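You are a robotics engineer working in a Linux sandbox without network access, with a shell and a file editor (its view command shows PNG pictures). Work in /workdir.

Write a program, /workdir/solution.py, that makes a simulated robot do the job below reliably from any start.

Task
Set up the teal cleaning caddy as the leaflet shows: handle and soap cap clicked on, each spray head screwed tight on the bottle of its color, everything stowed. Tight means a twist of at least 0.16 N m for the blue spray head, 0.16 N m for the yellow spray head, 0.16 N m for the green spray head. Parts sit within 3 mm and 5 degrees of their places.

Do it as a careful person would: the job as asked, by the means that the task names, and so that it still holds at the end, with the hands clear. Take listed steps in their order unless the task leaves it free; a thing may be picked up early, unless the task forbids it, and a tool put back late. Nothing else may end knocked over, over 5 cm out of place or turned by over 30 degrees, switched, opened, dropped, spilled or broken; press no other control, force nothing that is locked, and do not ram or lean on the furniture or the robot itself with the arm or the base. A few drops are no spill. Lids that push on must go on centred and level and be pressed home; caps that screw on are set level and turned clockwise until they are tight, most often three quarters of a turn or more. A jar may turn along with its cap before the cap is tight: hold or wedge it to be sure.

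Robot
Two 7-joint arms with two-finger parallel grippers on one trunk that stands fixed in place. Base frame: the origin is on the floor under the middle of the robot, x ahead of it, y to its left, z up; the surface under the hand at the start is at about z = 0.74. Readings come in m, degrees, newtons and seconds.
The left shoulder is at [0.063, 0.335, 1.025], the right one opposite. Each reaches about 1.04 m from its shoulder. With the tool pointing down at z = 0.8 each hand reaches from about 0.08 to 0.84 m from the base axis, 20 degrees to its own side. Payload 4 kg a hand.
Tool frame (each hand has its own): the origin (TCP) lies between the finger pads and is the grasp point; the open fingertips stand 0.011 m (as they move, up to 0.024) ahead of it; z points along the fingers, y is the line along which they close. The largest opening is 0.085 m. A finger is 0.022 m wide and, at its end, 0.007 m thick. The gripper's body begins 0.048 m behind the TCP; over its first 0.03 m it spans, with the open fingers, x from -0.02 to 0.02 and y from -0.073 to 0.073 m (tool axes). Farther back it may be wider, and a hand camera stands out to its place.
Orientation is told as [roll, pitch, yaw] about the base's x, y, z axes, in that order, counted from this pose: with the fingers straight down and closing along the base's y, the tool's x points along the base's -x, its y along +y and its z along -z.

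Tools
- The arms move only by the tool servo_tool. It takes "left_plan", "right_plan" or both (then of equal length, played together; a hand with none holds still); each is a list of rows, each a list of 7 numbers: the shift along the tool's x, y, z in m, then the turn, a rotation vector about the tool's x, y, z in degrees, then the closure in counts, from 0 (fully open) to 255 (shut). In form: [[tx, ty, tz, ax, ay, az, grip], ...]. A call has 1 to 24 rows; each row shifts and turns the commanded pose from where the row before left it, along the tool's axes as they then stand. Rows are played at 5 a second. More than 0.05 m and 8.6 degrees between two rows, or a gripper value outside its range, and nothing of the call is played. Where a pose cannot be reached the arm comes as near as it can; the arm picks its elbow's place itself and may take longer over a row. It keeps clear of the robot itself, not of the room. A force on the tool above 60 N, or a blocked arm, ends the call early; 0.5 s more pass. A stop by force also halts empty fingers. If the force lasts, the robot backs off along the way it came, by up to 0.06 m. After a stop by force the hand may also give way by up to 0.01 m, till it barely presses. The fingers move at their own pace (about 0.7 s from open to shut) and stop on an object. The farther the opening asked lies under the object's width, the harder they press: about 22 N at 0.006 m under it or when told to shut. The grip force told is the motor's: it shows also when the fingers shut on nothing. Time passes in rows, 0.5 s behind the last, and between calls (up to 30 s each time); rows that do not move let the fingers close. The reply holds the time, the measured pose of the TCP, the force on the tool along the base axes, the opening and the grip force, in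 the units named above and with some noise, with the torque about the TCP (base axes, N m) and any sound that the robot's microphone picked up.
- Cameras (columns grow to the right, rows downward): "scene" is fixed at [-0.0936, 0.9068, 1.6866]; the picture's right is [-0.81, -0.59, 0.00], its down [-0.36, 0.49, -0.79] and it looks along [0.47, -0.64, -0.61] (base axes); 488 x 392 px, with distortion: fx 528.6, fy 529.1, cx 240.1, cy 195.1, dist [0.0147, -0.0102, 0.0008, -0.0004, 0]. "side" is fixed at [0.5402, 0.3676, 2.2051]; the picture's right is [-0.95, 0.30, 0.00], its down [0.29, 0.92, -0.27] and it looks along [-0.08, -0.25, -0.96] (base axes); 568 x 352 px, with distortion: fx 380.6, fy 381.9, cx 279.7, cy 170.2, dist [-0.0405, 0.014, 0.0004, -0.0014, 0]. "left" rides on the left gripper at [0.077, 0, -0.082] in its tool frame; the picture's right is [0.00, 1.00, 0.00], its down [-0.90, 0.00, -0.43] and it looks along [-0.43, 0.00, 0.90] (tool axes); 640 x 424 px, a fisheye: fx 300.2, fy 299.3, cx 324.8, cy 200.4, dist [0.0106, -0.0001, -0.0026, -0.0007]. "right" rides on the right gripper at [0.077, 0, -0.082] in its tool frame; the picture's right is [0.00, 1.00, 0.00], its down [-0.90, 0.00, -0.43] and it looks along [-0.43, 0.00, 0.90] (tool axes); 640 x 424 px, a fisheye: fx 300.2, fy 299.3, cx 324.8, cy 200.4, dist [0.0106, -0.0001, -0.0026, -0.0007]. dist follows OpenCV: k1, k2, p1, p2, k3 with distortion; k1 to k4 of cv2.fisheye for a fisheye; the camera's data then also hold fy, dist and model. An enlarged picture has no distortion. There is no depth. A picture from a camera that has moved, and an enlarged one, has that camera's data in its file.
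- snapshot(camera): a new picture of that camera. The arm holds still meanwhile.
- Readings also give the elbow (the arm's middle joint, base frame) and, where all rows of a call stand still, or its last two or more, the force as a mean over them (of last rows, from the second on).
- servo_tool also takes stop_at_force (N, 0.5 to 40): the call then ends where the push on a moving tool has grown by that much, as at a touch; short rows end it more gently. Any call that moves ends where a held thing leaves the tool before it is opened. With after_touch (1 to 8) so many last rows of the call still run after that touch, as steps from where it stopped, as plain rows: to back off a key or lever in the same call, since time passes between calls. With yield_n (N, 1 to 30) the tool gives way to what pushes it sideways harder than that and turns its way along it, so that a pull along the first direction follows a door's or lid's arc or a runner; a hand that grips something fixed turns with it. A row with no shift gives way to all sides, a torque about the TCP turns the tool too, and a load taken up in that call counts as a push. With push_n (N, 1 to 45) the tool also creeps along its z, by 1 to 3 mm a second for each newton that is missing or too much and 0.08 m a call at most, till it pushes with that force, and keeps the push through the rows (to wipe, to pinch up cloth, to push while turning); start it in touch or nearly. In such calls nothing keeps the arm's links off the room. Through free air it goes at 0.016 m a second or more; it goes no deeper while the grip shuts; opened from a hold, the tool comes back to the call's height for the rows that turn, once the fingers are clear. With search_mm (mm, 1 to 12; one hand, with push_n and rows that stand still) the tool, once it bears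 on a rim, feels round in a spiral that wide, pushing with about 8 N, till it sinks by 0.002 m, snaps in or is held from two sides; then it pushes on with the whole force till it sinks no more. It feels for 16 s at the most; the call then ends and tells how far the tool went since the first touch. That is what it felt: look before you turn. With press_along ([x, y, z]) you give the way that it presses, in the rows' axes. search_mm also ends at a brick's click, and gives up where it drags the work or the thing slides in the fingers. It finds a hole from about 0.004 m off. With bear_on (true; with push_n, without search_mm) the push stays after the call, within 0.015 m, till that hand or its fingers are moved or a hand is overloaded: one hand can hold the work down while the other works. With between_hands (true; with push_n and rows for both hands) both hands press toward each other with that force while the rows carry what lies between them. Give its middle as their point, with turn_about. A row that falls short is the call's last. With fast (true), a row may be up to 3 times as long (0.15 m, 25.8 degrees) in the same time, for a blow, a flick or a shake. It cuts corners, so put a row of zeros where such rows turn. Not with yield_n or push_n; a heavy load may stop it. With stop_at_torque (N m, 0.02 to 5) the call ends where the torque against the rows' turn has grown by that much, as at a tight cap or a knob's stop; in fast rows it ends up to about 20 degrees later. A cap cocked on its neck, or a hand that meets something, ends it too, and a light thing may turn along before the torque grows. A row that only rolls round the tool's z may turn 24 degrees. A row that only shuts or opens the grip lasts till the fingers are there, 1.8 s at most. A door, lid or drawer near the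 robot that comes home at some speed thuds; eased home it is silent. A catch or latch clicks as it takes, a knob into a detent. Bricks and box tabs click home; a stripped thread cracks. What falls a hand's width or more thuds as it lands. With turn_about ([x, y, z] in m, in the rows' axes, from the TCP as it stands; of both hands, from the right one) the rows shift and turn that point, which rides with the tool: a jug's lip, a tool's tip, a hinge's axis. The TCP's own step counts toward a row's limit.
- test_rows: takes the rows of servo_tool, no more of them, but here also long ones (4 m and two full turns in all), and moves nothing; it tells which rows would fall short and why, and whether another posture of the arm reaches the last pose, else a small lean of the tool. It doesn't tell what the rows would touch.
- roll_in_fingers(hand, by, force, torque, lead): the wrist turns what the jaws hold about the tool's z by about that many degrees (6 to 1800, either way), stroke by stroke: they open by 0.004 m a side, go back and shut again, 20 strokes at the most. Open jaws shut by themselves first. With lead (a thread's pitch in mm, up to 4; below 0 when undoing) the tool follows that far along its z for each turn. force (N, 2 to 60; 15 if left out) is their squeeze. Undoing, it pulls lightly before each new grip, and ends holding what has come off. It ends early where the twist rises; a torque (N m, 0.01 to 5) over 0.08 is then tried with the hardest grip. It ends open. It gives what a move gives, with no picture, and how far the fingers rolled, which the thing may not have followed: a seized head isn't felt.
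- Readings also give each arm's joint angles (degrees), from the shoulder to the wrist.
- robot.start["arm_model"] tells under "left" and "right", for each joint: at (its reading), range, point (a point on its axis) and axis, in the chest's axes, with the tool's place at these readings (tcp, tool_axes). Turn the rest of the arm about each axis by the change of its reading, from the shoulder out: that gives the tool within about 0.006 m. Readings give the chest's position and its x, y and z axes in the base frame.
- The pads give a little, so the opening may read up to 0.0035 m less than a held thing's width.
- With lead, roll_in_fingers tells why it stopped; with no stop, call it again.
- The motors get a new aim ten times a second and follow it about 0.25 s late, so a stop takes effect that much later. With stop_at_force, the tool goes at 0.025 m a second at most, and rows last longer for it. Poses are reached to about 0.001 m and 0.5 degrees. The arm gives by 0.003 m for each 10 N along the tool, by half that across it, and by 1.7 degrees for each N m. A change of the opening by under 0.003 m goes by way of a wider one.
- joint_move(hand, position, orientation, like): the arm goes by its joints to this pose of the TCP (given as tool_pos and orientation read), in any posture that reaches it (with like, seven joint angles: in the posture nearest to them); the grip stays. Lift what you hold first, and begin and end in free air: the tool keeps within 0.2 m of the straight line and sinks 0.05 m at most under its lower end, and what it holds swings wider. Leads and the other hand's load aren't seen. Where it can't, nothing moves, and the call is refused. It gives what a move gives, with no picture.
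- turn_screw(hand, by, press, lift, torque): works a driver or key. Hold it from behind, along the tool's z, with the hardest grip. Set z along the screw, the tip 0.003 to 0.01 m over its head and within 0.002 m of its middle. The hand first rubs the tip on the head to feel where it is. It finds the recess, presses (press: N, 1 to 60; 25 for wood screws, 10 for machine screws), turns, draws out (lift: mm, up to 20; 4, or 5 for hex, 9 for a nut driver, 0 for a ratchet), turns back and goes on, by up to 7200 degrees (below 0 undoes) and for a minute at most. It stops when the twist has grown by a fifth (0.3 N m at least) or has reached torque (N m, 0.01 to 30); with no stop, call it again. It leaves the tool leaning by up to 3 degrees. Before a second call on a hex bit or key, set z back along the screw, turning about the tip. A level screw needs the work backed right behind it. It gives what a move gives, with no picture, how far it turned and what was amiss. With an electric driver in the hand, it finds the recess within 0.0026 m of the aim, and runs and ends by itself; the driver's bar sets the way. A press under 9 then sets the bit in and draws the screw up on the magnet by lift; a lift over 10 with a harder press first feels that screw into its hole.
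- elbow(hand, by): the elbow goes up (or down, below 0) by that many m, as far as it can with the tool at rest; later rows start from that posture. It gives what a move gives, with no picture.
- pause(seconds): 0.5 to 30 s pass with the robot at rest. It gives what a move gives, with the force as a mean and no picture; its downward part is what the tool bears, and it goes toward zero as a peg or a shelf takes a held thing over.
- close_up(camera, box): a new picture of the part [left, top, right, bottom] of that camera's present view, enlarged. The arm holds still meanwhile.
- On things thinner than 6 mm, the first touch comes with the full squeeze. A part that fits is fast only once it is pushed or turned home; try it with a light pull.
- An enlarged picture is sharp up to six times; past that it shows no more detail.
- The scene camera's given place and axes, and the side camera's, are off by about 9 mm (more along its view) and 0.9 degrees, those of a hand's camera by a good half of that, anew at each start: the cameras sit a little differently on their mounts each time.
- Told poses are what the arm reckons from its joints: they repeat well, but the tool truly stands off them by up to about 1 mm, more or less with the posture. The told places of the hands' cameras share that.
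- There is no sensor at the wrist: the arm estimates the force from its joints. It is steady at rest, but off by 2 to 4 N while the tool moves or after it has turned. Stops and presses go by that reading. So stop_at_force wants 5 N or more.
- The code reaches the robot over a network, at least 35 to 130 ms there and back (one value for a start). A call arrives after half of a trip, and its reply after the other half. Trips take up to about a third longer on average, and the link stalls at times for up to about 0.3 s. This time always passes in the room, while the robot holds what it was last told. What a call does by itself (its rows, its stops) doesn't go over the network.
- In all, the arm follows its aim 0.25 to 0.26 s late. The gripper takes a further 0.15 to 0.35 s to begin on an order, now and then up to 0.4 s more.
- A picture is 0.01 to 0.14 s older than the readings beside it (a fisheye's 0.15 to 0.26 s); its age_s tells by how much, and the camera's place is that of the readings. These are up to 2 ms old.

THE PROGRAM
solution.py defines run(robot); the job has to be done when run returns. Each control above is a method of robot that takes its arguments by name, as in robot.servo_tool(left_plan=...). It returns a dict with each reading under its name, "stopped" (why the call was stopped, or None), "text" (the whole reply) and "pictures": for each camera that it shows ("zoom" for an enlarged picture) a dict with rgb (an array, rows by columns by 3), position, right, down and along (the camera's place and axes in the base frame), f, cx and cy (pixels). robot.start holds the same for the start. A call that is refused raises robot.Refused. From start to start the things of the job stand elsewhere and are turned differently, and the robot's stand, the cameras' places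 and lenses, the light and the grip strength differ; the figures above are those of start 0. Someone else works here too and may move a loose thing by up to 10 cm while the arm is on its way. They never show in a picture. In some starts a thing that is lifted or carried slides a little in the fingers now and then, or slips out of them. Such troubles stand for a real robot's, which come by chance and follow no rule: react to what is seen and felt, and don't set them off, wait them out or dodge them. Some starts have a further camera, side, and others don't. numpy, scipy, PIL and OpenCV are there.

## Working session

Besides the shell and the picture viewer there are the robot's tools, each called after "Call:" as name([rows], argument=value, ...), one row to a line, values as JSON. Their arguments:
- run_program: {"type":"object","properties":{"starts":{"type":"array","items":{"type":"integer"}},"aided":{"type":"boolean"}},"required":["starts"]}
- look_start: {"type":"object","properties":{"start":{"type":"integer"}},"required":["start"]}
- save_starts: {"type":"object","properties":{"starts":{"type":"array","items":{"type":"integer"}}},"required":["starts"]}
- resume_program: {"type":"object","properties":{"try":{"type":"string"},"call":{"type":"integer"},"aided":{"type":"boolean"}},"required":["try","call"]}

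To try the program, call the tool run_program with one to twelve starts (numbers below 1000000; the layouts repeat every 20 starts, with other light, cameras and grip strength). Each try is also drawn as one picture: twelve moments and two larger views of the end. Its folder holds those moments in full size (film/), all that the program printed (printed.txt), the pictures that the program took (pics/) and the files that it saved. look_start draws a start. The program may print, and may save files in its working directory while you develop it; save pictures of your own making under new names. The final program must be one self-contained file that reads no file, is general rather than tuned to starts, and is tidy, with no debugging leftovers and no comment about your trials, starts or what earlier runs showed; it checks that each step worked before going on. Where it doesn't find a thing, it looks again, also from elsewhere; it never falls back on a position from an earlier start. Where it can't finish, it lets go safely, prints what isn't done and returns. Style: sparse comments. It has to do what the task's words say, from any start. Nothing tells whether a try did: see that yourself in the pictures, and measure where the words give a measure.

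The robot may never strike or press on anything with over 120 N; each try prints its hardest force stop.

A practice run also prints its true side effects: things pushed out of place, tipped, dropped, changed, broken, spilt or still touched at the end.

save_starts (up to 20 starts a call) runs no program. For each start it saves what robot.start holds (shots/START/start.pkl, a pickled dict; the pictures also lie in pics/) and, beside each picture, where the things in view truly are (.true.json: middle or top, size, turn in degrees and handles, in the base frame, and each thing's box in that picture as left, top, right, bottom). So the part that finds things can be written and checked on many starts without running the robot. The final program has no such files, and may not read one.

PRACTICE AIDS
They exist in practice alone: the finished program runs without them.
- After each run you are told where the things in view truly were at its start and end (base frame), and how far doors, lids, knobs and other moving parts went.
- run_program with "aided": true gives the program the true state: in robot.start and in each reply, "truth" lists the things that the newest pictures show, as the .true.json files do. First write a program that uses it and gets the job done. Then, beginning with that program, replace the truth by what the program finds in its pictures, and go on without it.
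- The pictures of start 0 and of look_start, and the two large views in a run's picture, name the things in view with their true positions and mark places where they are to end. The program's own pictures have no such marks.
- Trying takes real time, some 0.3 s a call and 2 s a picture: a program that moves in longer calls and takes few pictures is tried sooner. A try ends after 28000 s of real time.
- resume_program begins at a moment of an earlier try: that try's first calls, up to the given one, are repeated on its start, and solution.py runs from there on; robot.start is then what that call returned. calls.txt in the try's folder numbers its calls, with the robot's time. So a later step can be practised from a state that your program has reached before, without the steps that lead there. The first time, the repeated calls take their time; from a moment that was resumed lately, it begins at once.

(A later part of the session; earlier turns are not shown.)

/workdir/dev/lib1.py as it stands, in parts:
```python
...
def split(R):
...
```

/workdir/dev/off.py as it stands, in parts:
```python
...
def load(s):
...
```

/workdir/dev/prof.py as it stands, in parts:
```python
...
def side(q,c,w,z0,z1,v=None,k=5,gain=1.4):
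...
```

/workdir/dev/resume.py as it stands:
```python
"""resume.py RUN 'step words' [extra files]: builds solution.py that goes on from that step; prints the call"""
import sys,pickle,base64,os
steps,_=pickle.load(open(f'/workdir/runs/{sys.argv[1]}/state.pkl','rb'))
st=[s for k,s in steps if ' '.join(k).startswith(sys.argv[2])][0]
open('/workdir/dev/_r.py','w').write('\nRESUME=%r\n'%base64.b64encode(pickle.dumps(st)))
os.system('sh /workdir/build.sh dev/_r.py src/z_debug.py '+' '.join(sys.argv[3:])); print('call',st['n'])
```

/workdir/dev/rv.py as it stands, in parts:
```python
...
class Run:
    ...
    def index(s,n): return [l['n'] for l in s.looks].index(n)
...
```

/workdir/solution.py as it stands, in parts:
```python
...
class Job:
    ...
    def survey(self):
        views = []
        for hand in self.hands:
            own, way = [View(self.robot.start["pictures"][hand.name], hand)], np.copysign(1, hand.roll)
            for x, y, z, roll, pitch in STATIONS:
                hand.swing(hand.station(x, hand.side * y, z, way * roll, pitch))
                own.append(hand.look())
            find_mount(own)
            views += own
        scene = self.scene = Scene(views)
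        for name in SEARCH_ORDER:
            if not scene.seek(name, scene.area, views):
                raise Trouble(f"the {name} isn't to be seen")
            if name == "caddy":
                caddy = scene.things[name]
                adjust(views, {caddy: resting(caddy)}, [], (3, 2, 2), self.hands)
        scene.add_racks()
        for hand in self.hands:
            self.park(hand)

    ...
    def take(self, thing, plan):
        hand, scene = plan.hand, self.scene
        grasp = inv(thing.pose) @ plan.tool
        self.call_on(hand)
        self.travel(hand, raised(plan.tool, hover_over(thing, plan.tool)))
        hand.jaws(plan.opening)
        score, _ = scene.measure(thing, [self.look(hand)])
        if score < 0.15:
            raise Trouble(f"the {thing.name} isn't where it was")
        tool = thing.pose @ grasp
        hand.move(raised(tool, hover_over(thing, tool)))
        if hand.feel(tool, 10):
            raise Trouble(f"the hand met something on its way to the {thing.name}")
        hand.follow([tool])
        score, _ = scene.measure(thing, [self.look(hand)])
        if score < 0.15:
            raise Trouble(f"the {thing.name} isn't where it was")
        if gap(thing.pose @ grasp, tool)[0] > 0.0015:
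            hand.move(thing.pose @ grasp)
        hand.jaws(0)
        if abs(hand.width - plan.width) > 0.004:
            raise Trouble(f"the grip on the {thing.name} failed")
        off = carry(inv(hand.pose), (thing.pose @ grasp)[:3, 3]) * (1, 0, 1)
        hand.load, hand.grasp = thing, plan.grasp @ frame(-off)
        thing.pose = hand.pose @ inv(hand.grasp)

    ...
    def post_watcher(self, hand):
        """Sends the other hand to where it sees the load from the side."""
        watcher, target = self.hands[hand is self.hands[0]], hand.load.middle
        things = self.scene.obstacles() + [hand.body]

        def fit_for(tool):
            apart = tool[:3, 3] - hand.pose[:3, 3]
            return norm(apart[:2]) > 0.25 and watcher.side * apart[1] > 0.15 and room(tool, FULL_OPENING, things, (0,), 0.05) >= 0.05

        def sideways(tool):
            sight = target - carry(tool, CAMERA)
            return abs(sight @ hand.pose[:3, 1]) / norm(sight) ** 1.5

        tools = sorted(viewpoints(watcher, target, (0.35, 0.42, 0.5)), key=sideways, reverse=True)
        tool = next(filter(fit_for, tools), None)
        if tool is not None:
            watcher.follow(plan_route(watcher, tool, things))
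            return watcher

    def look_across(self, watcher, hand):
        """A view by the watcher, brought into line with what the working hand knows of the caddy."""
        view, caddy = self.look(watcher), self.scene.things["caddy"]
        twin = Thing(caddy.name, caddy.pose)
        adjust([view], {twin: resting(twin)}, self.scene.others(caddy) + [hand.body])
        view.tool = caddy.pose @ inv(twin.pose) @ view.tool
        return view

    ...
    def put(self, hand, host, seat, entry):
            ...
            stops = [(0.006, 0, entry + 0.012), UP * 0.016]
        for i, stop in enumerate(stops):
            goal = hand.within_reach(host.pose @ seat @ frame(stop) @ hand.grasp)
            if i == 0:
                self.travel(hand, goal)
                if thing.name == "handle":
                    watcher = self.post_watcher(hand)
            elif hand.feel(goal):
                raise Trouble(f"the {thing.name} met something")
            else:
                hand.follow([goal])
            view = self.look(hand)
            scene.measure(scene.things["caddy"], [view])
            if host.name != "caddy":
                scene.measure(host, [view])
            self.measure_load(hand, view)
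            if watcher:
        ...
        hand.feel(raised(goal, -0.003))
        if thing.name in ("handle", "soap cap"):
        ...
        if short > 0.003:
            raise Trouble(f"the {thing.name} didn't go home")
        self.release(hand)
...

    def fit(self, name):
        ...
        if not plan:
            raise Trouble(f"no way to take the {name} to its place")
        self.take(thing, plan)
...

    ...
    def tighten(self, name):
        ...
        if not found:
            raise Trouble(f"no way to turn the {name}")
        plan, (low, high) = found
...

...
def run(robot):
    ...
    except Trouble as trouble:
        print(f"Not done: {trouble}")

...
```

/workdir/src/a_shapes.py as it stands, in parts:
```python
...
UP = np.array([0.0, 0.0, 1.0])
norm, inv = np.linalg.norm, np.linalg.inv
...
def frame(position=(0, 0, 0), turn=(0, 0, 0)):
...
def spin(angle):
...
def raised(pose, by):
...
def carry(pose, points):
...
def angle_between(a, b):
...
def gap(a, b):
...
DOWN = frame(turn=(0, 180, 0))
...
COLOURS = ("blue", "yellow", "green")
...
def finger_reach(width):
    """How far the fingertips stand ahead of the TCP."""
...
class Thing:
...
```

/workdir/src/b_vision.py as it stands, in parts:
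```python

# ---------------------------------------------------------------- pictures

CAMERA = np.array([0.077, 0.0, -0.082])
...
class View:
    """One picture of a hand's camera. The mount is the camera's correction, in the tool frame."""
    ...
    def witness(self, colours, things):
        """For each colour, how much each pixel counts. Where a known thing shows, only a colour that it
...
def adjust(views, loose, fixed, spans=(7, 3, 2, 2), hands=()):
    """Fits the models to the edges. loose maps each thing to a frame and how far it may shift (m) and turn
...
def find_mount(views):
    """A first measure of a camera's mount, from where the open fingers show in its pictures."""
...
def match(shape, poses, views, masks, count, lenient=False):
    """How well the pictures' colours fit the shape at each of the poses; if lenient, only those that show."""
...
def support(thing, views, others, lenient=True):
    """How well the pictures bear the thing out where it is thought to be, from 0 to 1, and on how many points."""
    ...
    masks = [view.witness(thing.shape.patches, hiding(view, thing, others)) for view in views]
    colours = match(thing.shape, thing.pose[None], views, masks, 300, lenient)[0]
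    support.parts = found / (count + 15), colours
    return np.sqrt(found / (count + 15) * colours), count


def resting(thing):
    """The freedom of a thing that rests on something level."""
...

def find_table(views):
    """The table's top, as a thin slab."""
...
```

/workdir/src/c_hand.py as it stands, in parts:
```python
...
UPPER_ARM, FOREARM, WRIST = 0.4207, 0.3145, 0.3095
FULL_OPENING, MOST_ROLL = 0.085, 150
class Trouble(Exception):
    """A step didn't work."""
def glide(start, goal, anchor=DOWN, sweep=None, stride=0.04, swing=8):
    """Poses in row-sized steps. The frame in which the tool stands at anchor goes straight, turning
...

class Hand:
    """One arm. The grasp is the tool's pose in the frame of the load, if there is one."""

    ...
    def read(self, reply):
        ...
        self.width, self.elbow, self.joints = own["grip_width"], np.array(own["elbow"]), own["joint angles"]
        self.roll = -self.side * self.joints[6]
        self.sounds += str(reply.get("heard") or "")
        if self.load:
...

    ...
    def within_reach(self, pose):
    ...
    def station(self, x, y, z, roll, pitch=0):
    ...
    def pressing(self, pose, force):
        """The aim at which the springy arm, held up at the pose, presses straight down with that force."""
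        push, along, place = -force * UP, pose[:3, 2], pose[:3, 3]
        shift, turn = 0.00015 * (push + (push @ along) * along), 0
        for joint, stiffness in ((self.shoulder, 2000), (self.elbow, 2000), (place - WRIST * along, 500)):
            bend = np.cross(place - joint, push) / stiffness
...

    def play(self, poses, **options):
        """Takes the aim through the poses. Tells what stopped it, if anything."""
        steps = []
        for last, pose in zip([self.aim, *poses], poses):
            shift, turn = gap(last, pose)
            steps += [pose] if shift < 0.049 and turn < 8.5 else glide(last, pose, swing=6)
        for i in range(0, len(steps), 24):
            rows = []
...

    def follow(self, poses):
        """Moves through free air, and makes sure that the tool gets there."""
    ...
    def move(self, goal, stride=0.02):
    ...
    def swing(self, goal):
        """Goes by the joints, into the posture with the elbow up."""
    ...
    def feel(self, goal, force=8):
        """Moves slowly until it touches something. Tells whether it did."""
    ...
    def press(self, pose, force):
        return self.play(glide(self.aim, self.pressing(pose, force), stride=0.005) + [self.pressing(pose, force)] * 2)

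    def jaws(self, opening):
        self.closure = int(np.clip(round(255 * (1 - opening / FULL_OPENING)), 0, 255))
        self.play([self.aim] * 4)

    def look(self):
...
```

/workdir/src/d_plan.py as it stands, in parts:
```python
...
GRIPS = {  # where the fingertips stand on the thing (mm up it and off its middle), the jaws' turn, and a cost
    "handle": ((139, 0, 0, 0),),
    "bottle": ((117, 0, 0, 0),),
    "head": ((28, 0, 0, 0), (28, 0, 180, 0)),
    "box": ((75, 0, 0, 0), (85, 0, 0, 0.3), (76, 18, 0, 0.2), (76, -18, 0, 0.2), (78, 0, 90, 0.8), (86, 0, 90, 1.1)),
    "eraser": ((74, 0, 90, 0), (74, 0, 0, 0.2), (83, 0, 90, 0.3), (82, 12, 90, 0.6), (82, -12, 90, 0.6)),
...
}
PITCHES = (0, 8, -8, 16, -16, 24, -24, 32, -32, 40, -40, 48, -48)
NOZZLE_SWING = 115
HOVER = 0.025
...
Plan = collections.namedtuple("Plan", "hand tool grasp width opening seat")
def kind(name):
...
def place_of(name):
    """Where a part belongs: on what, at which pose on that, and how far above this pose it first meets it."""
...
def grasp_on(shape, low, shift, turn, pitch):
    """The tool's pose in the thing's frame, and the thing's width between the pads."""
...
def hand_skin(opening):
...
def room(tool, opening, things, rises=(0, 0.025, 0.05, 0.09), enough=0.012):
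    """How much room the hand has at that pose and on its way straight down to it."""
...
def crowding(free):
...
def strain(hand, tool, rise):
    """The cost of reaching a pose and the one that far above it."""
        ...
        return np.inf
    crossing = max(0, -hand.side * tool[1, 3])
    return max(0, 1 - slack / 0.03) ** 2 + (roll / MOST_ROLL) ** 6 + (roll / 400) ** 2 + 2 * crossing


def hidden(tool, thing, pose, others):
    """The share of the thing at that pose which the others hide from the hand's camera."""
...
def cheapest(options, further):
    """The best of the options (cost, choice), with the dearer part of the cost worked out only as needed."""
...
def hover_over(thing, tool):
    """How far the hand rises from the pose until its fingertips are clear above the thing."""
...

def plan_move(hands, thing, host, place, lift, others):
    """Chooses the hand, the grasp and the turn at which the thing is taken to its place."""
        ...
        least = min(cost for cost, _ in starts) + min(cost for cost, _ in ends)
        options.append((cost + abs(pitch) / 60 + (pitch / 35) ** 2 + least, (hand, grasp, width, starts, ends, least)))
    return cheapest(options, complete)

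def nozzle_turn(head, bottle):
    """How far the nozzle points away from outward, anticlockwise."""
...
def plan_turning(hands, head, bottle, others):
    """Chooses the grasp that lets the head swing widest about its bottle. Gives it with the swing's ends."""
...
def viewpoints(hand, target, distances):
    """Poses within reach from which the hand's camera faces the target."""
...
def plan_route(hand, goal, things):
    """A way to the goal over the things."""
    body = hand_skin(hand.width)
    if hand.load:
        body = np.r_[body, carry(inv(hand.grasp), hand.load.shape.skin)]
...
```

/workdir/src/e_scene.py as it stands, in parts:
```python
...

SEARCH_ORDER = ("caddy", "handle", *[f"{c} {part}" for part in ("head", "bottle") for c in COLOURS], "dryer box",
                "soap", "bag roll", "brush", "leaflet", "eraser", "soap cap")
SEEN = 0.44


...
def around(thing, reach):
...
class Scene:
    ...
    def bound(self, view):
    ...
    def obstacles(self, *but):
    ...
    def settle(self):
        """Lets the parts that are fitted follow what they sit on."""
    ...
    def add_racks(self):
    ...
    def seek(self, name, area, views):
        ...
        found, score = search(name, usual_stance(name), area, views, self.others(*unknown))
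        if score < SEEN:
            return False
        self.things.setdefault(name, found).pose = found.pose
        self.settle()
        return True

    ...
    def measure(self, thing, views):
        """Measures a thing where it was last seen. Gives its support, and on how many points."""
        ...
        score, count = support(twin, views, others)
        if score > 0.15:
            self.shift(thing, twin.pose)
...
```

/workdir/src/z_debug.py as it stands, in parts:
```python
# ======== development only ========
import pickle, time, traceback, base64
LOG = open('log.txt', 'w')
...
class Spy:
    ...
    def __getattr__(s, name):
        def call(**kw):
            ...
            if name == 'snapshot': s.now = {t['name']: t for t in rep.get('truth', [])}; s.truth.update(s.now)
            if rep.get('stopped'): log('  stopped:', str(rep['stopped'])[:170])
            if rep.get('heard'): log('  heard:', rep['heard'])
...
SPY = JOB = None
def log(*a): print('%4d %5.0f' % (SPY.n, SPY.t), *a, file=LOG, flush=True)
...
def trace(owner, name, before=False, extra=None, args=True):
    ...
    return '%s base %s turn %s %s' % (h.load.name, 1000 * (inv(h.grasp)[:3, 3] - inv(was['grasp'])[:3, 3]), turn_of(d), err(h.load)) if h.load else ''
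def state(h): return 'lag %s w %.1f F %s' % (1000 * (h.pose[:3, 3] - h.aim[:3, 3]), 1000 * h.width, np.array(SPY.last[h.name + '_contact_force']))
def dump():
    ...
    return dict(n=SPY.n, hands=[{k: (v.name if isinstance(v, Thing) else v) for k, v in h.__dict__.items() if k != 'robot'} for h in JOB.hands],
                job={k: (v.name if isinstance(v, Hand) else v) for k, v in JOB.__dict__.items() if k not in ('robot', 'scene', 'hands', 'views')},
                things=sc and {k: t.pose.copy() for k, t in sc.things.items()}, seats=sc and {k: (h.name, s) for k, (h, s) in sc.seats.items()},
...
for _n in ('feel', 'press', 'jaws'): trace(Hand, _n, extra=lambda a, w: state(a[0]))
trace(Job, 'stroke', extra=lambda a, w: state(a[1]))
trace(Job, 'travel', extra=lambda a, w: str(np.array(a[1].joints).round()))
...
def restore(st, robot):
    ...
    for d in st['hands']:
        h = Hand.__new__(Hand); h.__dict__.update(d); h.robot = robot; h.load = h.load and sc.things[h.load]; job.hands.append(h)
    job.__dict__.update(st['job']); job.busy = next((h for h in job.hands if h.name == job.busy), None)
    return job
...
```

```bash
cd /workdir && python3 - <<'E'
s=open('src/b_vision.py').read()
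s=s.replace('''    colours = match(thing.shape, thing.pose[None], views, masks, 300, lenient)[0]
    support.parts = found / (count + 15), colours
    return np.sqrt(found / (count + 15) * colours), count''','''    colours, share = match(thing.shape, thing.pose[None], views, masks, 300, lenient)[0], 0.25 if lenient else 0.5
    return (found / (count + 15)) ** (1 - share) * colours ** share, count''')
s=s.replace('''def find_table(views):''','''def fit_held(load, pads, view, others):
    """Measures a held thing, which may have slid or turned between the pads. Gives its support."""
    def refined(pose, freedom):
        twin = Thing(load.name, pose)
        adjust([view], {twin: (pads, freedom)}, others)
        return support(twin, [view], others)[0], twin.pose

    score, pose = refined(load.pose, (0.001, 0.0002, 0.001, 0.3, 2, 0.3))
    if score < 0.55:
        slides = itertools.product(np.linspace(-0.012, 0.012, 9), np.linspace(-0.009, 0.021, 11), range(-48, 49, 4))
        poses = pads @ np.array([frame((x, 0, z), (0, turn, 0)) for x, z, turn in slides]) @ inv(pads) @ load.pose
        scores = match(load.shape, poses, [view], [view.witness(load.shape.patches, [])], 200, True)
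        finds = [refined(poses[i], (0.004, 0.0002, 0.004, 0.3, 5, 0.3)) for i in np.argsort(-scores)[:12:2]]
        better = max(finds, key=lambda find: find[0])
        if better[0] > score + 0.08:
            score, pose = better
    load.pose = pose
    return score


def find_table(views):''')
open('src/b_vision.py','w').write(s)

s=open('src/c_hand.py').read()
s=s.replace('''        self.roll = -self.side * self.joints[6]
''','''        self.roll, self.squeeze = -self.side * self.joints[6], own["grasp_force"]
''')
s=s.replace('''        steps = []
        for last, pose in zip([self.aim, *poses], poses):
            shift, turn = gap(last, pose)
            steps += [pose] if shift < 0.049 and turn < 8.5 else glide(last, pose, swing=6)
''','''        steps = []
        for last, pose in zip([self.aim, *poses], poses):
            shift, turn = gap(last, pose)
            steps += [pose] if shift < 0.049 and turn < (25 if options.get("fast") else 8.5) else glide(last, pose, swing=6)
''')
s=s.replace('''        shift, turn = 0.00015 * (push + (push @ along) * along), 0
        for joint, stiffness in ((self.shoulder, 2000), (self.elbow, 2000), (place - WRIST * along, 500)):''','''        shift, turn = 0.0002 * (push + (push @ along) * along), 0
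        for joint, stiffness in ((self.shoulder, 1600), (self.elbow, 1600), (place - WRIST * along, 500)):''')
s=s.replace('''        return self.play(glide(self.aim, self.pressing(pose, force), stride=0.005) + [self.pressing(pose, force)] * 2)
''','''        aim = self.pressing(pose, force)
        return self.play(glide(self.aim, aim, stride=0.007) + [aim])
''')
s=s.replace('''        self.play([self.aim] * 4)
''','''        self.play([self.aim] * 3)

    def pinch(self, width, force):
        """Grips a thing that would crush, with about that force."""
        under = 0.0025
        for _ in range(3):
            self.jaws(width - 0.0007 - under)
            if abs(self.squeeze - force) < 0.25 * force:
                break
            under *= np.clip(force / max(self.squeeze, 1), 0.5, 1.5)
''')
open('src/c_hand.py','w').write(s)

s=open('src/d_plan.py').read()
s=s.replace('PITCHES = (0, 8, -8, 16, -16, 24, -24, 32, -32, 40, -40, 48, -48)','PITCHES = range(-56, 57, 8)')
s=s.replace('''    crossing = max(0, -hand.side * tool[1, 3])
    return max(0, 1 - slack / 0.03) ** 2 + (roll / MOST_ROLL) ** 6 + (roll / 400) ** 2 + 2 * crossing
''','''    crossing, lean = max(0, -hand.side * tool[1, 3]), angle_between(tool[:3, 2], -UP)
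    wrist = (roll / MOST_ROLL) ** 6 + (roll / 400) ** 2 + lean / 120 + (lean / 50) ** 2
    return max(0, 1 - slack / 0.03) ** 2 + wrist + 2 * crossing
''')
s=s.replace("options.append((cost + abs(pitch) / 60 + (pitch / 35) ** 2 + least,","options.append((cost + least,")
a=s.index('def plan_move('); b=s.index('def nozzle_turn(')
s=s[:a]+'''def seat_options(hand, thing, grasp, host, place):
    """The turns at which the thing may be set in its place, each with the cost of reaching it."""
    turns = np.arange(-195, 16, 15) if kind(thing.name) == "head" else np.arange(0, 360, thing.shape.repeat or 15)
    seats = [place.seat @ spin(turn) for turn in turns]
    return [(strain(hand, host.pose @ seat @ grasp, place.entry + 0.012), seat) for seat in seats]


def best_seat(options, thing, grasp, width, host, others):
    def further(seat):
        pose = raised(host.pose @ seat, 0.03)
        cost = crowding(room(host.pose @ seat @ grasp, width + 0.002, others))
        return cost + hidden(pose @ grasp, thing, pose, others), seat

    return cheapest(options, further)


def plan_move(hands, thing, host, place, lift, others):
    """Chooses the hand, the grasp and the turn at which the thing is taken to its place."""
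    yields = kind(thing.name) == "head" and thing.tilt < 20  # a hanging head turns into line with the jaws
    turns = (0, 12, -12, 24, -24, 35, -35) if yields else np.arange(0, 360, thing.shape.repeat or 15)

    def take(tool, width):
        cost, opening = min((crowding(room(tool, width + play, others)) + cost, width + play)
                            for play, cost in ((0.03, 0), (0.012, 0.3)))
        return cost + hidden(raised(tool, 0.04), thing, thing.pose, others), (tool, opening)

    def complete(choice):
        hand, grasp, width, starts, ends, least = choice
        first, start = cheapest(starts, lambda tool: take(tool, width))
        second, seat = best_seat(ends, thing, grasp, width, host, others) if start else (np.inf, None)
        return first + second - least, start and Plan(hand, start[0], grasp, width, start[1], seat)

    options = []
    for hand, (*grip, cost), pitch in itertools.product(hands, GRIPS[kind(thing.name)], PITCHES):
        grasp, width = grasp_on(thing.shape, *grip, pitch)
        tools = [thing.pose @ spin(turn) @ grasp for turn in turns]
        starts = [(strain(hand, tool, max(lift, hover_over(thing, tool))) + yields * (turn / 25) ** 2, tool)
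                  for turn, tool in zip(turns, tools)]
        ends = seat_options(hand, thing, grasp, host, place)
        least = min(cost for cost, _ in starts) + min(cost for cost, _ in ends)
        options.append((cost + least, (hand, grasp, width, starts, ends, least)))
    return cheapest(options, complete)


'''+s[b:]
open('src/d_plan.py','w').write(s)

s=open('src/e_scene.py').read()
s=s.replace("SEEN = 0.44\n","FOUND, THERE = 0.44, 0.32\n").replace("score < SEEN","score < FOUND").replace("if score > 0.15:","if score > THERE:")
s=s.replace('''        self.things.setdefault(name, found).pose = found.pose
        self.settle()
''','''        self.seats.pop(name, None)
        self.shift(self.things.setdefault(name, found), found.pose)
''')
open('src/e_scene.py','w').write(s)
E
cat > src/f_job.py <<'E'


# ---------------------------------------------------------------- the job

STATIONS = ((0.38, 0.38, 1.13, 130, 0), (0.62, 0.2, 1.13, 130, 12), (0.6, 0.3, 1.12, 20, 0))
PARTS = ("handle", *[f"{c} {part}" for part in ("bottle", "head") for c in COLOURS], "dryer box", "eraser", "soap",
         "soap cap", "bag roll", "brush")
CLICKING = ("handle", "soap cap")
THREAD_PITCH, THREAD_DEPTH = 0.003, 0.006
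LIGHT_PUSH, FIRM_PUSH, TWIST = 10, 35, 0.21
MOST_TRIES = 5


class Job:
    def __init__(self, robot):
        self.robot, self.scene = robot, None
        self.hands = [Hand(robot, name) for name in ("left", "right")]
        self.busy, self.fast = None, set()

    # ---- getting about

    def travel(self, hand, goal):
        other = self.hands[hand is self.hands[0]]
        hand.follow(plan_route(hand, goal, self.scene.obstacles(hand.load) + [other.body]))

    def park(self, hand):
        goal = hand.station(0.42, 0.52 if hand.side > 0 else max(self.scene.area[2] + 0.07, -0.52), 1.15, 0)
        self.travel(hand, goal)
        if abs(hand.joints[2]) > 30:
            hand.swing(goal)
        if hand is self.busy:
            self.busy = None

    def call_on(self, hand):
        if self.busy and (self.busy is not hand or abs(hand.joints[2]) > 60):
            self.park(self.busy)
        self.busy = hand

    # ---- looking

    def look(self, hand):
        return self.scene.bound(hand.look())

    def survey(self):
        views = []
        for hand in self.hands:
            own, way = [View(self.robot.start["pictures"][hand.name], hand)], np.copysign(1, hand.roll)
            for x, y, z, roll, pitch in STATIONS:
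                hand.swing(hand.station(x, hand.side * y, z, way * roll, pitch))
                own.append(hand.look())
            find_mount(own)
            views += own
        scene = self.scene = Scene(views)
        for name in SEARCH_ORDER:
            if not scene.seek(name, scene.area, views):
                self.find(name, None, views)
            if name == "caddy":
                caddy = scene.things[name]
                adjust(views, {caddy: resting(caddy)}, [], (3, 2, 2), self.hands)
        scene.add_racks()
        for hand in self.hands:
            self.park(hand)

    def find(self, name, near, views):
        if near is None or not self.scene.seek(name, near, views):
            raise Trouble(f"the {name} isn't to be seen")

    def confirm(self, thing, view):
        """Measures a thing, and seeks it if it isn't there. Tells whether it was about where it was thought."""
        before = thing.pose
        if self.scene.measure(thing, [view])[0] < THERE:
            self.find(thing.name, around(thing, 0.14), [view])
            return False
        shift, turn = gap(before, thing.pose)
        return shift < 0.008 and turn < 6

    def post_watcher(self, hand):
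        """Sends the other hand to where it sees the load from the side."""
        watcher, target = self.hands[hand is self.hands[0]], hand.load.middle
        things = self.scene.obstacles() + [hand.body]

        def apart(tool):
            away = tool[:3, 3] - hand.pose[:3, 3]
            return norm(away[:2]) > 0.25 and watcher.side * away[1] > 0.15 and room(tool, FULL_OPENING, things, (0,), 0.05) >= 0.05

        def sideways(tool):
            sight = target - carry(tool, CAMERA)
            return abs(sight @ hand.pose[:3, 1]) / norm(sight) ** 1.5

        tool = next(filter(apart, sorted(viewpoints(watcher, target, (0.35, 0.42, 0.5)), key=sideways, reverse=True)), None)
        if tool is not None:
            self.travel(watcher, tool)
            return watcher

    def look_across(self, watcher, hand):
        """A view by the watcher, brought into line with what the working hand knows of the caddy."""
        view, caddy = self.look(watcher), self.scene.things["caddy"]
        twin = Thing(caddy.name, caddy.pose)
        adjust([view], {twin: resting(twin)}, self.scene.others(caddy) + [hand.body])
        view.tool = caddy.pose @ inv(twin.pose) @ view.tool
        return view

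    def measure_load(self, hand, view):
        others = self.scene.others(hand.load) + ([] if view.hand is hand else [hand.body])
        score = fit_held(hand.load, hand.pose @ frame(UP * (finger_reach(hand.width) - 0.008)), view, others)
        hand.grasp = inv(hand.load.pose) @ hand.pose
        return score

    # ---- taking and putting

    def take(self, thing, plan):
        hand, grasp = plan.hand, inv(thing.pose) @ plan.tool
        rise = hover_over(thing, plan.tool)
        self.call_on(hand)
        hand.closure = closure_for(plan.opening)
        self.travel(hand, raised(plan.tool, rise))
        if not self.confirm(thing, self.look(hand)):
            raise Trouble(f"the {thing.name} has moved")
        hand.play([raised(thing.pose @ grasp, rise)])
        if hand.feel(thing.pose @ grasp, 10):
            raise Trouble(f"the hand met something on its way to the {thing.name}")
        hand.follow([thing.pose @ grasp])
        if not self.confirm(thing, self.look(hand)):
            raise Trouble(f"the {thing.name} has moved")
        if gap(thing.pose @ grasp, hand.aim)[0] > 0.0015:
            hand.move(thing.pose @ grasp)
        hand.pinch(plan.width, 12) if thing.name == "dryer box" else hand.jaws(0)
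        if abs(hand.width - plan.width) > 0.004:
            raise Trouble(f"the grip on the {thing.name} failed")
        off = carry(inv(hand.pose), (thing.pose @ grasp)[:3, 3]) * (1, 0, 1)
        hand.load, hand.grasp = thing, plan.grasp @ frame(-off)
        thing.pose = hand.pose @ inv(hand.grasp)
        self.scene.seats.pop(thing.name, None)

    def release(self, hand, host, seat):
        """Lets go of the load, which sits on the host, and looks whether it stays there."""
        thing, hand.load, hand.grasp, scene = hand.load, None, DOWN, self.scene
        scene.seats[thing.name] = host, seat
        scene.settle()
        hand.jaws(hand.width + 0.007)
        hand.move(raised(hand.aim, hover_over(thing, hand.aim)))
        view = self.look(hand)
        scene.measure(scene.things["caddy"], [view])
        scene.measure(thing, [view])

    def put(self, hand, host, seat, entry):
        thing, scene, watcher = hand.load, self.scene, None
        stops = [UP * (entry + HOVER), UP * (entry + 0.006)]
        if kind(thing.name) == "head":
            stops = [(0.006, 0, entry + 0.012), UP * 0.016]

        def tool_at(stop):
            return host.pose @ seat @ frame(stop) @ hand.grasp

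        self.travel(hand, hand.within_reach(tool_at(stops[0])))
        if thing.name == "handle":
            watcher = self.post_watcher(hand)
        for stop, onward in zip(stops, (stops[1], -0.003 * UP)):
            hand.follow([hand.aim])
            view = self.look(hand)
            if not self.confirm(scene.things["caddy"], view):
                raise Trouble("the caddy has moved")
            if host.name != "caddy":
                scene.measure(host, [view])
            self.measure_load(hand, view)
            if watcher:
                self.measure_load(hand, self.look_across(watcher, hand))
            hand.move(hand.within_reach(tool_at(stop)))
            hand.sounds = ""
            if hand.feel(tool_at(onward)) and stop is stops[0]:
                raise Trouble(f"the {thing.name} met something")
        home = tool_at((0, 0, 0))
        if thing.name in CLICKING:
            self.press_home(hand, home)
        short = hand.pose[2, 3] - home[2, 3]
        hand.play([raised(home, short)])
        if short > 0.003:
            raise Trouble(f"the {thing.name} didn't go home")
        self.release(hand, host, seat if thing.shape.repeat else place_of(thing.name).seat)
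        if watcher:
            self.park(watcher)

    def press_home(self, hand, home):
        for force in (10, 20, 32):
            short = hand.pose[2, 3] - home[2, 3]
            if "snap" not in hand.sounds and short < 0.01:
                hand.press(raised(home, short), force)
        if "snap" in hand.sounds or hand.pose[2, 3] - home[2, 3] < 0.001:
            self.fast.add(hand.load.name)

    # ---- the steps

    def fit(self, name):
        scene, place = self.scene, place_of(name)
        thing, host = scene.things[name], scene.things[place.host]
        hand = self.busy
        if hand and hand.load is thing:
            options = seat_options(hand, thing, hand.grasp, host, place)
            _, seat = best_seat(options, thing, hand.grasp, hand.width, host, scene.obstacles(thing))
        else:
            lift = {"head": 0.108, "handle": 0.04}.get(kind(name), 0.02)
            _, plan = plan_move(self.hands, thing, host, place, lift, scene.obstacles(thing))
            if not plan:
                raise Trouble(f"no way to take the {name} to its place")
            self.take(thing, plan)
            hand, seat = plan.hand, plan.seat
            hand.move(raised(hand.aim, lift))
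        if seat is None:
            raise Trouble(f"no way to set the {name} in its place")
        self.put(hand, host, seat, place.entry)

    def stroke(self, hand, axis, start, end, force, **options):
        """Turns the head about the axis, bearing down on it. Tells what stopped it, if anything."""
        turns = np.linspace(start, end, int(abs(end - start) / (15 if options.get("fast") else 3)) + 2)
        sinking = THREAD_PITCH / 360 * (0 < force < FIRM_PUSH)
        poses = [hand.pressing(raised(axis, sinking * (turn - start)) @ spin(turn) @ hand.grasp, force) for turn in turns]
        if gap(hand.aim, poses[0])[0] > 0.001:
            poses = glide(hand.aim, poses[0], stride=0.008) + poses
        return hand.play(poses + poses[-1:], **options)

    def tighten(self, name):
        """Works the head like a ratchet: pressed down, the bottle stands; lifted, it turns back with the head."""
        scene, place = self.scene, place_of(name)
        head, bottle = scene.things[name], scene.things[place.host]
        _, found = plan_turning(self.hands, head, bottle, scene.obstacles(head))
        if not found:
            raise Trouble(f"no way to turn the {name}")
        plan, (low, high) = found
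        self.take(head, plan)
        hand, touch = plan.hand, (bottle.pose @ place.seat)[2, 3]
        well = scene.things["caddy"].pose @ place_of(bottle.name).seat

        def turn(end, force=0, rise=0.0, **options):
            axis = raised(bottle.pose, head.place[2] - bottle.place[2] + rise) @ spin(-90)
            return self.stroke(hand, axis, nozzle_turn(head, bottle), end, force, **options)

        def wind_to(end):
            height = head.place[2]
            scene.shift(bottle, well)
            turn(end, rise=0.004, fast=True)
            head.pose = raised(head.pose, height - head.place[2])

        turn(high, fast=True)
        owed, tight = 840, False
        for _ in range(40):
            depth, now = touch - head.place[2], nozzle_turn(head, bottle)
            if now - low < min(45, (high - low) / 2):
                wind_to(high)
            elif depth < 0.7 * THREAD_DEPTH and owed > 0:
                turn(low, LIGHT_PUSH, fast=True)
                owed -= now - low
            elif owed > 0 or depth < 0.7 * THREAD_DEPTH:
                end = max(low, now - max(owed, 120 if depth < 0.9 * THREAD_DEPTH else 30))
                turn(end, FIRM_PUSH, fast=True)
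                owed -= now - end + 1
            else:
                turn(now - 8, FIRM_PUSH, fast=True)
                tight = bool(turn(max(low, now - 40), FIRM_PUSH, stop_at_torque=TWIST))
                if tight:
                    break
                owed = 120
        end = np.clip(0, low, high)
        wind_to(end)
        turn(end)
        if tight:
            self.fast.add(name)
        self.release(hand, bottle, raised(place.seat, head.place[2] - touch) @ spin(end - 90))
        if not tight:
            raise Trouble(f"the {name} didn't get tight")

    def recover(self):
        hand = self.busy
        if hand.load and hand.width < 0.004:
            hand.load, hand.grasp = None, DOWN
        if not hand.load and hand.squeeze > 3:
            hand.jaws(hand.width + 0.012)
        hand.aim = hand.pose
        hand.move(hand.within_reach(raised(hand.pose, 0.07)))

    def steps_left(self):
        for name in PARTS:
            if name not in self.scene.seats:
                yield self.fit, name
            elif kind(name) == "head" and name not in self.fast:
                yield self.tighten, name

    def run(self):
        self.survey()
        tries = collections.Counter()
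        while step := next(self.steps_left(), None):
            tries[step] += 1
            if tries[step] > 3:
                break
            try:
                step[0](step[1])
            except Trouble:
                self.recover()
        self.park(self.busy)


def run(robot):
    try:
        Job(robot).run()
    except Trouble as trouble:
        print(f"Not done: {trouble}")
E
python3 - <<'E'
s=open('/workdir/src/c_hand.py').read()
s=s.replace('''class Hand:''','''def closure_for(opening):
    return int(np.clip(round(255 * (1 - opening / FULL_OPENING)), 0, 255))


class Hand:''')
s=s.replace("self.closure = int(np.clip(round(255 * (1 - opening / FULL_OPENING)), 0, 255))","self.closure = closure_for(opening)")
open('/workdir/src/c_hand.py','w').write(s)
s=open('/workdir/src/d_plan.py').read()
s=s.replace("    body = hand_skin(hand.width)\n","    body = hand_skin(max(hand.width, FULL_OPENING * (1 - hand.closure / 255)))\n")
open('/workdir/src/d_plan.py','w').write(s)
s=open('/workdir/src/z_debug.py').read()
s=s.replace("trace(Job, 'stroke', extra=lambda a, w: state(a[1]))","trace(Job, 'stroke', extra=lambda a, w: 'z %.1f ' % (1000 * a[1].load.place[2]) + state(a[1]) if a[1].load else '')")
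s=s.replace("    job.__dict__.update(st['job'])","    job.fast = set(); job.__dict__.update(st['job'])")
s=s.replace("h.robot = robot; h.load","h.robot = robot; h.squeeze = 0; h.load")
s=s.replace("job={k: (v.name if isinstance(v, Hand) else v)","job={k: (v.name if isinstance(v, Hand) else copy.deepcopy(v))").replace("import pickle,","import copy, pickle,")
s=s.replace("if k not in ('robot', 'scene', 'hands', 'views')}","if k not in ('robot', 'scene', 'hands', 'views', 'survey')}")
s=s.replace("log('  stopped:', str(rep['stopped'])[:170])","log('  stopped:', str(rep['stopped']).replace('the force on the tool changed by as much as was asked','touch').split('; the commanded')[0][:170])")
s=s.replace("'lag %s w %.1f F %s' % (1000 * (h.pose[:3, 3] - h.aim[:3, 3]), 1000 * h.width,","'lag %s w %.1f/%.0f F %s' % (1000 * (h.pose[:3, 3] - h.aim[:3, 3]), 1000 * h.width, h.squeeze,")
open('/workdir/src/z_debug.py','w').write(s)
E
cat > dev/x1.py <<'E'
_rel=Job.release
def rel(self,hand,host,seat):
    head=hand.load
    if head.name=='blue head' and head.name in self.fast:
        axis=lambda r=0: raised(host.pose,Z-host.place[2]+r)@spin(-90); Z=head.place[2]
        for force in (25,35,45):
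            self.stroke(hand,axis(.004),nozzle_turn(head,host),80,0,fast=True)
            for tw in (.16,.2,.24,.28,.33,.39,.46):
                now=nozzle_turn(head,host); self.stroke(hand,axis(),now,now-6,force,fast=True); F=SPY.last[hand.name+'_contact_force'][2]
                st=self.stroke(hand,axis(),now-6,now-27,force,stop_at_torque=tw); log('LADDER',force,F,tw,bool(st),'%.0f'%(now-6-nozzle_turn(head,host)))
                if not st: break
        self.stroke(hand,axis(.004),nozzle_turn(head,host),0,0,fast=True); self.stroke(hand,axis(),0,0,0)
    _rel(self,hand,host,seat)
Job.release=rel
E
python3 dev/resume.py 020_start2 'fit blue head' dev/x1.py
```

```text
1590 solution.py
call 123
```

Call:
resume_program(try="020_start2", call=123, aided=true)

```text
start 2: the program ran to its end; ended at 958 s after 333 calls; force stops 0; side effects: kit soap is still touched; picture: runs/024_start2/film.png
truly, at the start (base frame, m): cleaning caddy middle [0.511, -0.035, 0.77], turned -90.0 degrees; blue spray bottle middle [0.33, 0.271, 0.808], turned 7.0 degrees; yellow spray bottle middle [0.767, 0.262, 0.808], turned 96.0 degrees; green spray bottle middle [0.464, 0.182, 0.808], turned -6.0 degrees; dryer sheet box middle [0.552, -0.235, 0.79], turned -82.0 degrees; eraser pad middle [0.389, -0.074, 0.787], turned -171.0 degrees; soap bottle middle [0.352, 0.077, 0.791], turned -145.0 degrees; trash bag roll middle [0.648, -0.482, 0.787], turned -64.0 degrees; scrub brush middle [0.642, -0.159, 0.789], turned 141.0 degrees; caddy handle middle [0.648, -0.384, 0.826], turned 18.0 degrees; blue spray head middle [0.415, 0.299, 0.84], turned -90.0 degrees; yellow spray head middle [0.5, 0.299, 0.84], turned -90.0 degrees; green spray head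 middle [0.585, 0.3, 0.84], turned -90.0 degrees; soap cap middle [0.347, -0.164, 0.75], turned 115.0 degrees; drying stand middle [0.5, 0.286, 0.8], turned -90.0 degrees
truly, at the end (base frame, m): cleaning caddy middle [0.536, -0.03, 0.77], turned -90.0 degrees; blue spray bottle middle [0.581, 0.052, 0.812], turned -83.0 degrees; yellow spray bottle middle [0.581, -0.03, 0.812], turned -14.0 degrees; green spray bottle middle [0.582, -0.112, 0.812], turned 3.0 degrees; dryer sheet box middle [0.485, 0.061, 0.794], turned 90.0 degrees; eraser pad middle [0.485, -0.001, 0.791], turned 92.0 degrees; soap bottle middle [0.421, 0.52, 1.086], turned -71.0 degrees; trash bag roll middle [0.648, -0.482, 0.787], turned -64.0 degrees; scrub brush middle [0.642, -0.159, 0.789], turned 141.0 degrees; caddy handle middle [0.536, -0.03, 0.825], turned 90.0 degrees; blue spray head middle [0.594, 0.052, 0.845], turned -180.0 degrees; yellow spray head middle [0.594, -0.03, 0.845], turned -180.0 degrees; green spray head middle [0.596, -0.112, 0.845], turned -180.0 degrees; soap cap middle [0.347, -0.164, 0.75], turned 115.0 degrees; drying stand middle [0.5, 0.286, 0.8], turned -90.0 degrees
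```

```bash
cd /workdir; d=$(ls -d runs/* | tail -1); echo $d; grep -E 'LADDER|TROUBLE|heard|FIT|TIGHTEN|END' $d/log.txt | cut -c1-150; grep -A12 CRASH $d/log.txt; sed -n '/TIGHTEN yellow/,/RELEASE/p' $d/log.txt | grep -E 'stroke|stopped' | sed 's/stroke right \[[^]]*\]//' | cut -c1-150
```

```text
runs/024_start2
 123     0 FIT blue head
 150   275 TIGHTEN blue head
 187   381 LADDER 25 24.6 0.16 False 21
 190   389 LADDER 35 31.7 0.16 False 21
 193   395 LADDER 45 42.8 0.16 True 0
 195   398 LADDER 45 38.4 0.2 True 1
 197   402 LADDER 45 42.8 0.24 True 8
 199   406 LADDER 45 43.0 0.28 True 3
 201   411 LADDER 45 39.6 0.33 False 21
 206   418 FIT yellow head
 230   458 TIGHTEN yellow head
 268   565 FIT green head
 297   618 TIGHTEN green head
 352   774 FIT dryer box
 376   814 FIT eraser
 400   855 FIT soap
 425   904 TROUBLE the soap didn't go home
 428   908 FIT soap
 440   928 TROUBLE the soap didn't go home
 441   930 FIT soap
 452   946 TROUBLE the soap didn't go home
 456   958 END cpu 33
 241   481    104.8 114.9 0 -> None z 870.5 lag [-0.1 -0.2  0. ] w 19.5/41 F [-0.4 -0.4  0.2]
 242   485    114.7 -110.1 10 -> None z 868.5 lag [1.6 1.2 6.5] w 19.5/41 F [ 1.3 -0.7  8.2]
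 243   490    -110.3 114.9 0 -> None z 872.6 lag [-0.7 -0.3  0.1] w 19.5/41 F [ 0.2 -0.1  0. ]
 244   495    114.9 -110.1 10 -> None z 866.7 lag [2.4 0.6 6.7] w 19.5/41 F [ 1.3 -0.7  8.1]
 245   500    -110.2 114.9 0 -> None z 871.2 lag [0.1 0.1 0.5] w 19.5/40 F [ 0.2 -0.4 -1.2]
 246   505    114.8 -110.1 10 -> None z 865.1 lag [1.5 0.5 7. ] w 19.5/40 F [ 0.8 -0.4 10. ]
 247   510    -110.3 114.9 0 -> None z 869.9 lag [0.2 0.  0.8] w 19.5/40 F [ 1.4 -1.7 -0.6]
 248   514    114.6 -50.77 35 -> None z 864.3 lag [ 3.9  3.5 22.5] w 19.5/41 F [-1.1  1.3 27.6]
 249   515    -50.2 -58.2 35 -> None z 864.3 lag [ 4.6  2.5 23.3] w 19.5/41 F [ 0.9  0.  29.5]
 250   519    -58 -90.2 35 -> None z 864.2 lag [ 5.5  2.8 23.2] w 19.5/40 F [ 0.1 -1.5 30.8]
 251   524    -90.1 114.9 0 -> None z 869.3 lag [1.6 0.3 1.1] w 19.5/41 F [-1.4 -0.2 -0.3]
 252   527    114.6 -5.399 35 -> None z 864.0 lag [ 3.5  3.5 23.2] w 19.5/41 F [-2.6 -1.6 31.2]
 253   529    -4.999 -13 35 -> None z 863.9 lag [ 3.9  3.4 23.1] w 19.5/41 F [-1.6  0.5 30.1]
 254   532    -12.7 -45 35 -> None z 863.9 lag [ 4.2  3.6 23.2] w 19.5/41 F [-1.  -1.3 30.2]
 255   534    -44.7 -110.1 35 -> None z 864.0 lag [ 5.7  2.4 23.3] w 19.5/41 F [-0.3 -0.4 30.1]
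 256   539    -109.9 114.9 0 -> None z 869.4 lag [1.6 0.2 1.4] w 19.5/41 F [-0.8 -0.2  0.2]
 257   542    114.5 60.88 35 -> None z 863.8 lag [ 3.3  3.1 23.2] w 19.5/41 F [-4.2 -2.4 30. ]
 258   543    61.1 53.1 35 -> None z 863.8 lag [ 4.   2.9 23.3] w 19.5/41 F [-3.5 -2.  29.4]
 259   546    53.2 21.1 35 -> None z 863.8 lag [ 4.1  3.1 23.3] w 19.5/41 F [-2.5 -1.  32.1]
 260   549    21.3 -98.7 35 -> None z 863.7 lag [ 5.5  2.5 23.1] w 19.5/41 F [-1.  -0.1 30.4]
 261   554    -98.5 114.9 0 -> None z 868.1 lag [0.7 0.1 0.4] w 19.5/40 F [-2.  -0.4  0.1]
 262   556    114.7 106.7 35 -> None z 863.7 lag [ 4.5  3.1 23.4] w 19.5/41 F [-1.7 -2.8 31.8]
 263   558   stopped: stopped in row 4 (right hand): the torque grew by the amount asked
 263   558    106.5 74.7 35 -> stopped in row 4 (right hand): the torque grew by the amount asked; the commanded pose is now the measured one z 864.2 
 264   560    99.1 0 0 -> None z 868.0 lag [-0.8  0.6 -0.2] w 19.5/41 F [ 0.1  3.2 -0.1]
 265   562    0.4009 0 0 -> None z 864.3 lag [-0.3  0.9  0.1] w 19.5/40 F [0.6 2.7 2.7]
```

```bash
cd /workdir
d=runs/024_start2; grep -E 'measure caddy|FIT|TIGHTEN' $d/log.txt | awk '{ if ($0 ~ /measure/) { s=$0; sub(/.*by \[/,"",s); split(s,a," "); if (a[1]*a[1]+a[2]*a[2]>1.5) print } else print }' | cut -c1-130; sed -n '/FIT soap/,$p' $d/log.txt | grep -v -e jaws | head -32 | cut -c1-170;  grep -E 'jaws|plan_move' $d/log.txt | sed -n '/dryer box/,/eraser/p' | cut -c1-150
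```

```text
 123     0 FIT blue head
 150   275 TIGHTEN blue head
 206   418   measure caddy -> (0.5527 146) by [1.  0.9 0. ] -0.4 err [ 0.1  0.7 -0.5] yaw 0.5 tilt 0.0/0
 206   418 FIT yellow head
 230   458 TIGHTEN yellow head
 268   565 FIT green head
 297   618 TIGHTEN green head
 352   774   measure caddy -> (0.5846 100) by [ 0.3  1.5 -0.1] -0.4 err [-0.5  0.9 -0.9] yaw -0.0 tilt 0.0/0
 352   774 FIT dryer box
 370   806   measure caddy -> (0.4647 101) by [ 0.3 -1.5  0.1] 0.1 err [-0.  -0.1 -0.7] yaw 0.0 tilt 0.0/0
 376   814 FIT eraser
 400   855 FIT soap
 428   908 FIT soap
 433   917   measure caddy -> (0.3605 175) by [-4.1  3.4 -0. ] 0.2 err [-20.6   0.7  -0.7] yaw 0.2 tilt 0.0/0
 437   923   measure caddy -> (0.3225 111) by [ 2.6 -0.5  0. ] -0.2 err [-18.    0.2  -0.7] yaw 0.1 tilt 0.0/0
 441   930 FIT soap
 445   936   measure caddy -> (0.4466 193) by [-1.4  0.4 -0. ] -0.0 err [-19.4   0.6  -0.7] yaw 0.1 tilt 0.0/0
 400   855 FIT soap
 400   855   plan_move soap caddy (caddy [ 16. -50.   4.] 0.036) 0.02 -> (0.6528 left pitch 8 w 18 open 48 roll -6) 
 400   855 PARK right
 401   864   travel right [ 420. -520. 1150.] -> None [ 18.  21.  70.  74. -20.  98.  21.]
 403   873   travel left [350.8  78.3 890.9] -> None [ 29.  18. -15. 119.   8.  36.  -3.]
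 404   873   measure soap -> (0.5955 146) by [-0.4  0.3 -0. ] -0.0 err [ 0.2 -0.2  0.1] yaw 0.0 tilt 0.0/0
 406   876   feel left [350.3  78.7 855.3] 10 -> False lag [-0.5  0.2 -0.8] w 48.4/0 F [0.9 1.6 1.9]
 408   877   measure soap -> (0.6164 191) by [ 0.  -0.1 -0.1] 0.0 err [ 0.2 -0.2  0. ] yaw 0.0 tilt 0.0/0
 413   888   travel left [459.8 -45.3 919. ] -> None [ 36.  34. -13.  85.  12.  54. -21.]
 415   890   measure caddy -> (0.5856 141) by [-0.1  0.6 -0.1] 0.2 err [-0.3  0.6 -0.7] yaw -0.0 tilt 0.0/0
 415   890   measure_load left -> 0.4569 soap base [-44.5   0.1 -20.6] turn [ -0.  -37.8   0. ] err [-13.3   7.9   3.8] yaw 0.0 tilt 37.8/0
 419   897   feel left [439.4 -32.6 891.5] -> False lag [0.4 0.9 0.3] w 17.7/40 F [ 1.8  0.3 -1.2]
 422   899   measure caddy -> (0.7588 129) by [ 0.7 -0.2 -0.1] 0.1 err [ 0.5  0.4 -0.7] yaw 0.1 tilt 0.0/0
 422   899   measure_load left -> 0.5801 soap base [ 3.8  0.  -2.8] turn [-0.   3.1  0. ] err [-11.1   6.8   0.5] yaw 0.0 tilt 3.2/32
 424   903   stopped: stopped in row 3 (left hand): touch
 424   903   feel left [444.4 -35.5 843.2] -> True lag [0. 0. 0.] w 17.7/41 F [-1.7  1.5  1.3]
 425   904 TROUBLE the soap didn't go home
 425   904 RECOVER 
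 428   908 FIT soap
 431   916   travel left [444.  -57.4 907.2] -> None [ 94.  50.  47.  88.  11.  53. -95.]
 433   917   measure caddy -> (0.3605 175) by [-4.1  3.4 -0. ] 0.2 err [-20.6   0.7  -0.7] yaw 0.2 tilt 0.0/0
 433   917   measure_load left -> 0.4854 soap base [46.5  0.  23.3] turn [-0.  37.7 -0. ] err [-1.  -0.2  0.2] yaw 0.0 tilt 37.8/40
 435   922   feel left [456.7 -44.8 899.3] -> False lag [ 0.5 -0.2  0. ] w 17.7/41 F [-0.7  0.1 -1. ]
 437   923   measure caddy -> (0.3225 111) by [ 2.6 -0.5  0. ] -0.2 err [-18.    0.2  -0.7] yaw 0.1 tilt 0.0/0
 437   923   measure_load left -> 0.4177 soap base [-31.   -0.   -5.5] turn [  0.  -24.4   0. ] err [-9.5 -5.6 -0.8] yaw 0.0 tilt 24.5/2
 439   927   stopped: stopped in row 5 (left hand): touch
 439   927   feel left [444.3 -53.6 853.4] -> True lag [0. 0. 0.] w 17.7/40 F [ 0.9 -2.7 -0.6]
 440   928 TROUBLE the soap didn't go home
 440   928 RECOVER 
 441   930 FIT soap
 443   935   travel left [441.8 -43.5 917.4] -> None [ 81.  31.  34. 104.  12.  32. -62.]
 445   936   measure caddy -> (0.4466 193) by [-1.4  0.4 -0. ] -0.0 err [-19.4   0.6  -0.7] yaw 0.1 tilt 0.0/0
 352   774   plan_move dryer box caddy (caddy [-90. -50.   4.] 0.036) 0.02 -> (0.7362 right pitch 8 w 30 open 60 roll -79) 
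 360   789   jaws right 0.0268 -> None lag [ 0.2 -0.1  0.2] w 29.6/12 F [ 1.1 -2.4  1.1]
 374   812   jaws right 0.0366 -> None lag [-0.5  0.2  0.1] w 36.9/0 F [ 0.1  1.  -0.2]
 376   814   plan_move eraser caddy (caddy [-30. -50.   4.] 0.036) 0.02 -> (2.567 right pitch 8 w 24 open 54 roll 76) 
```

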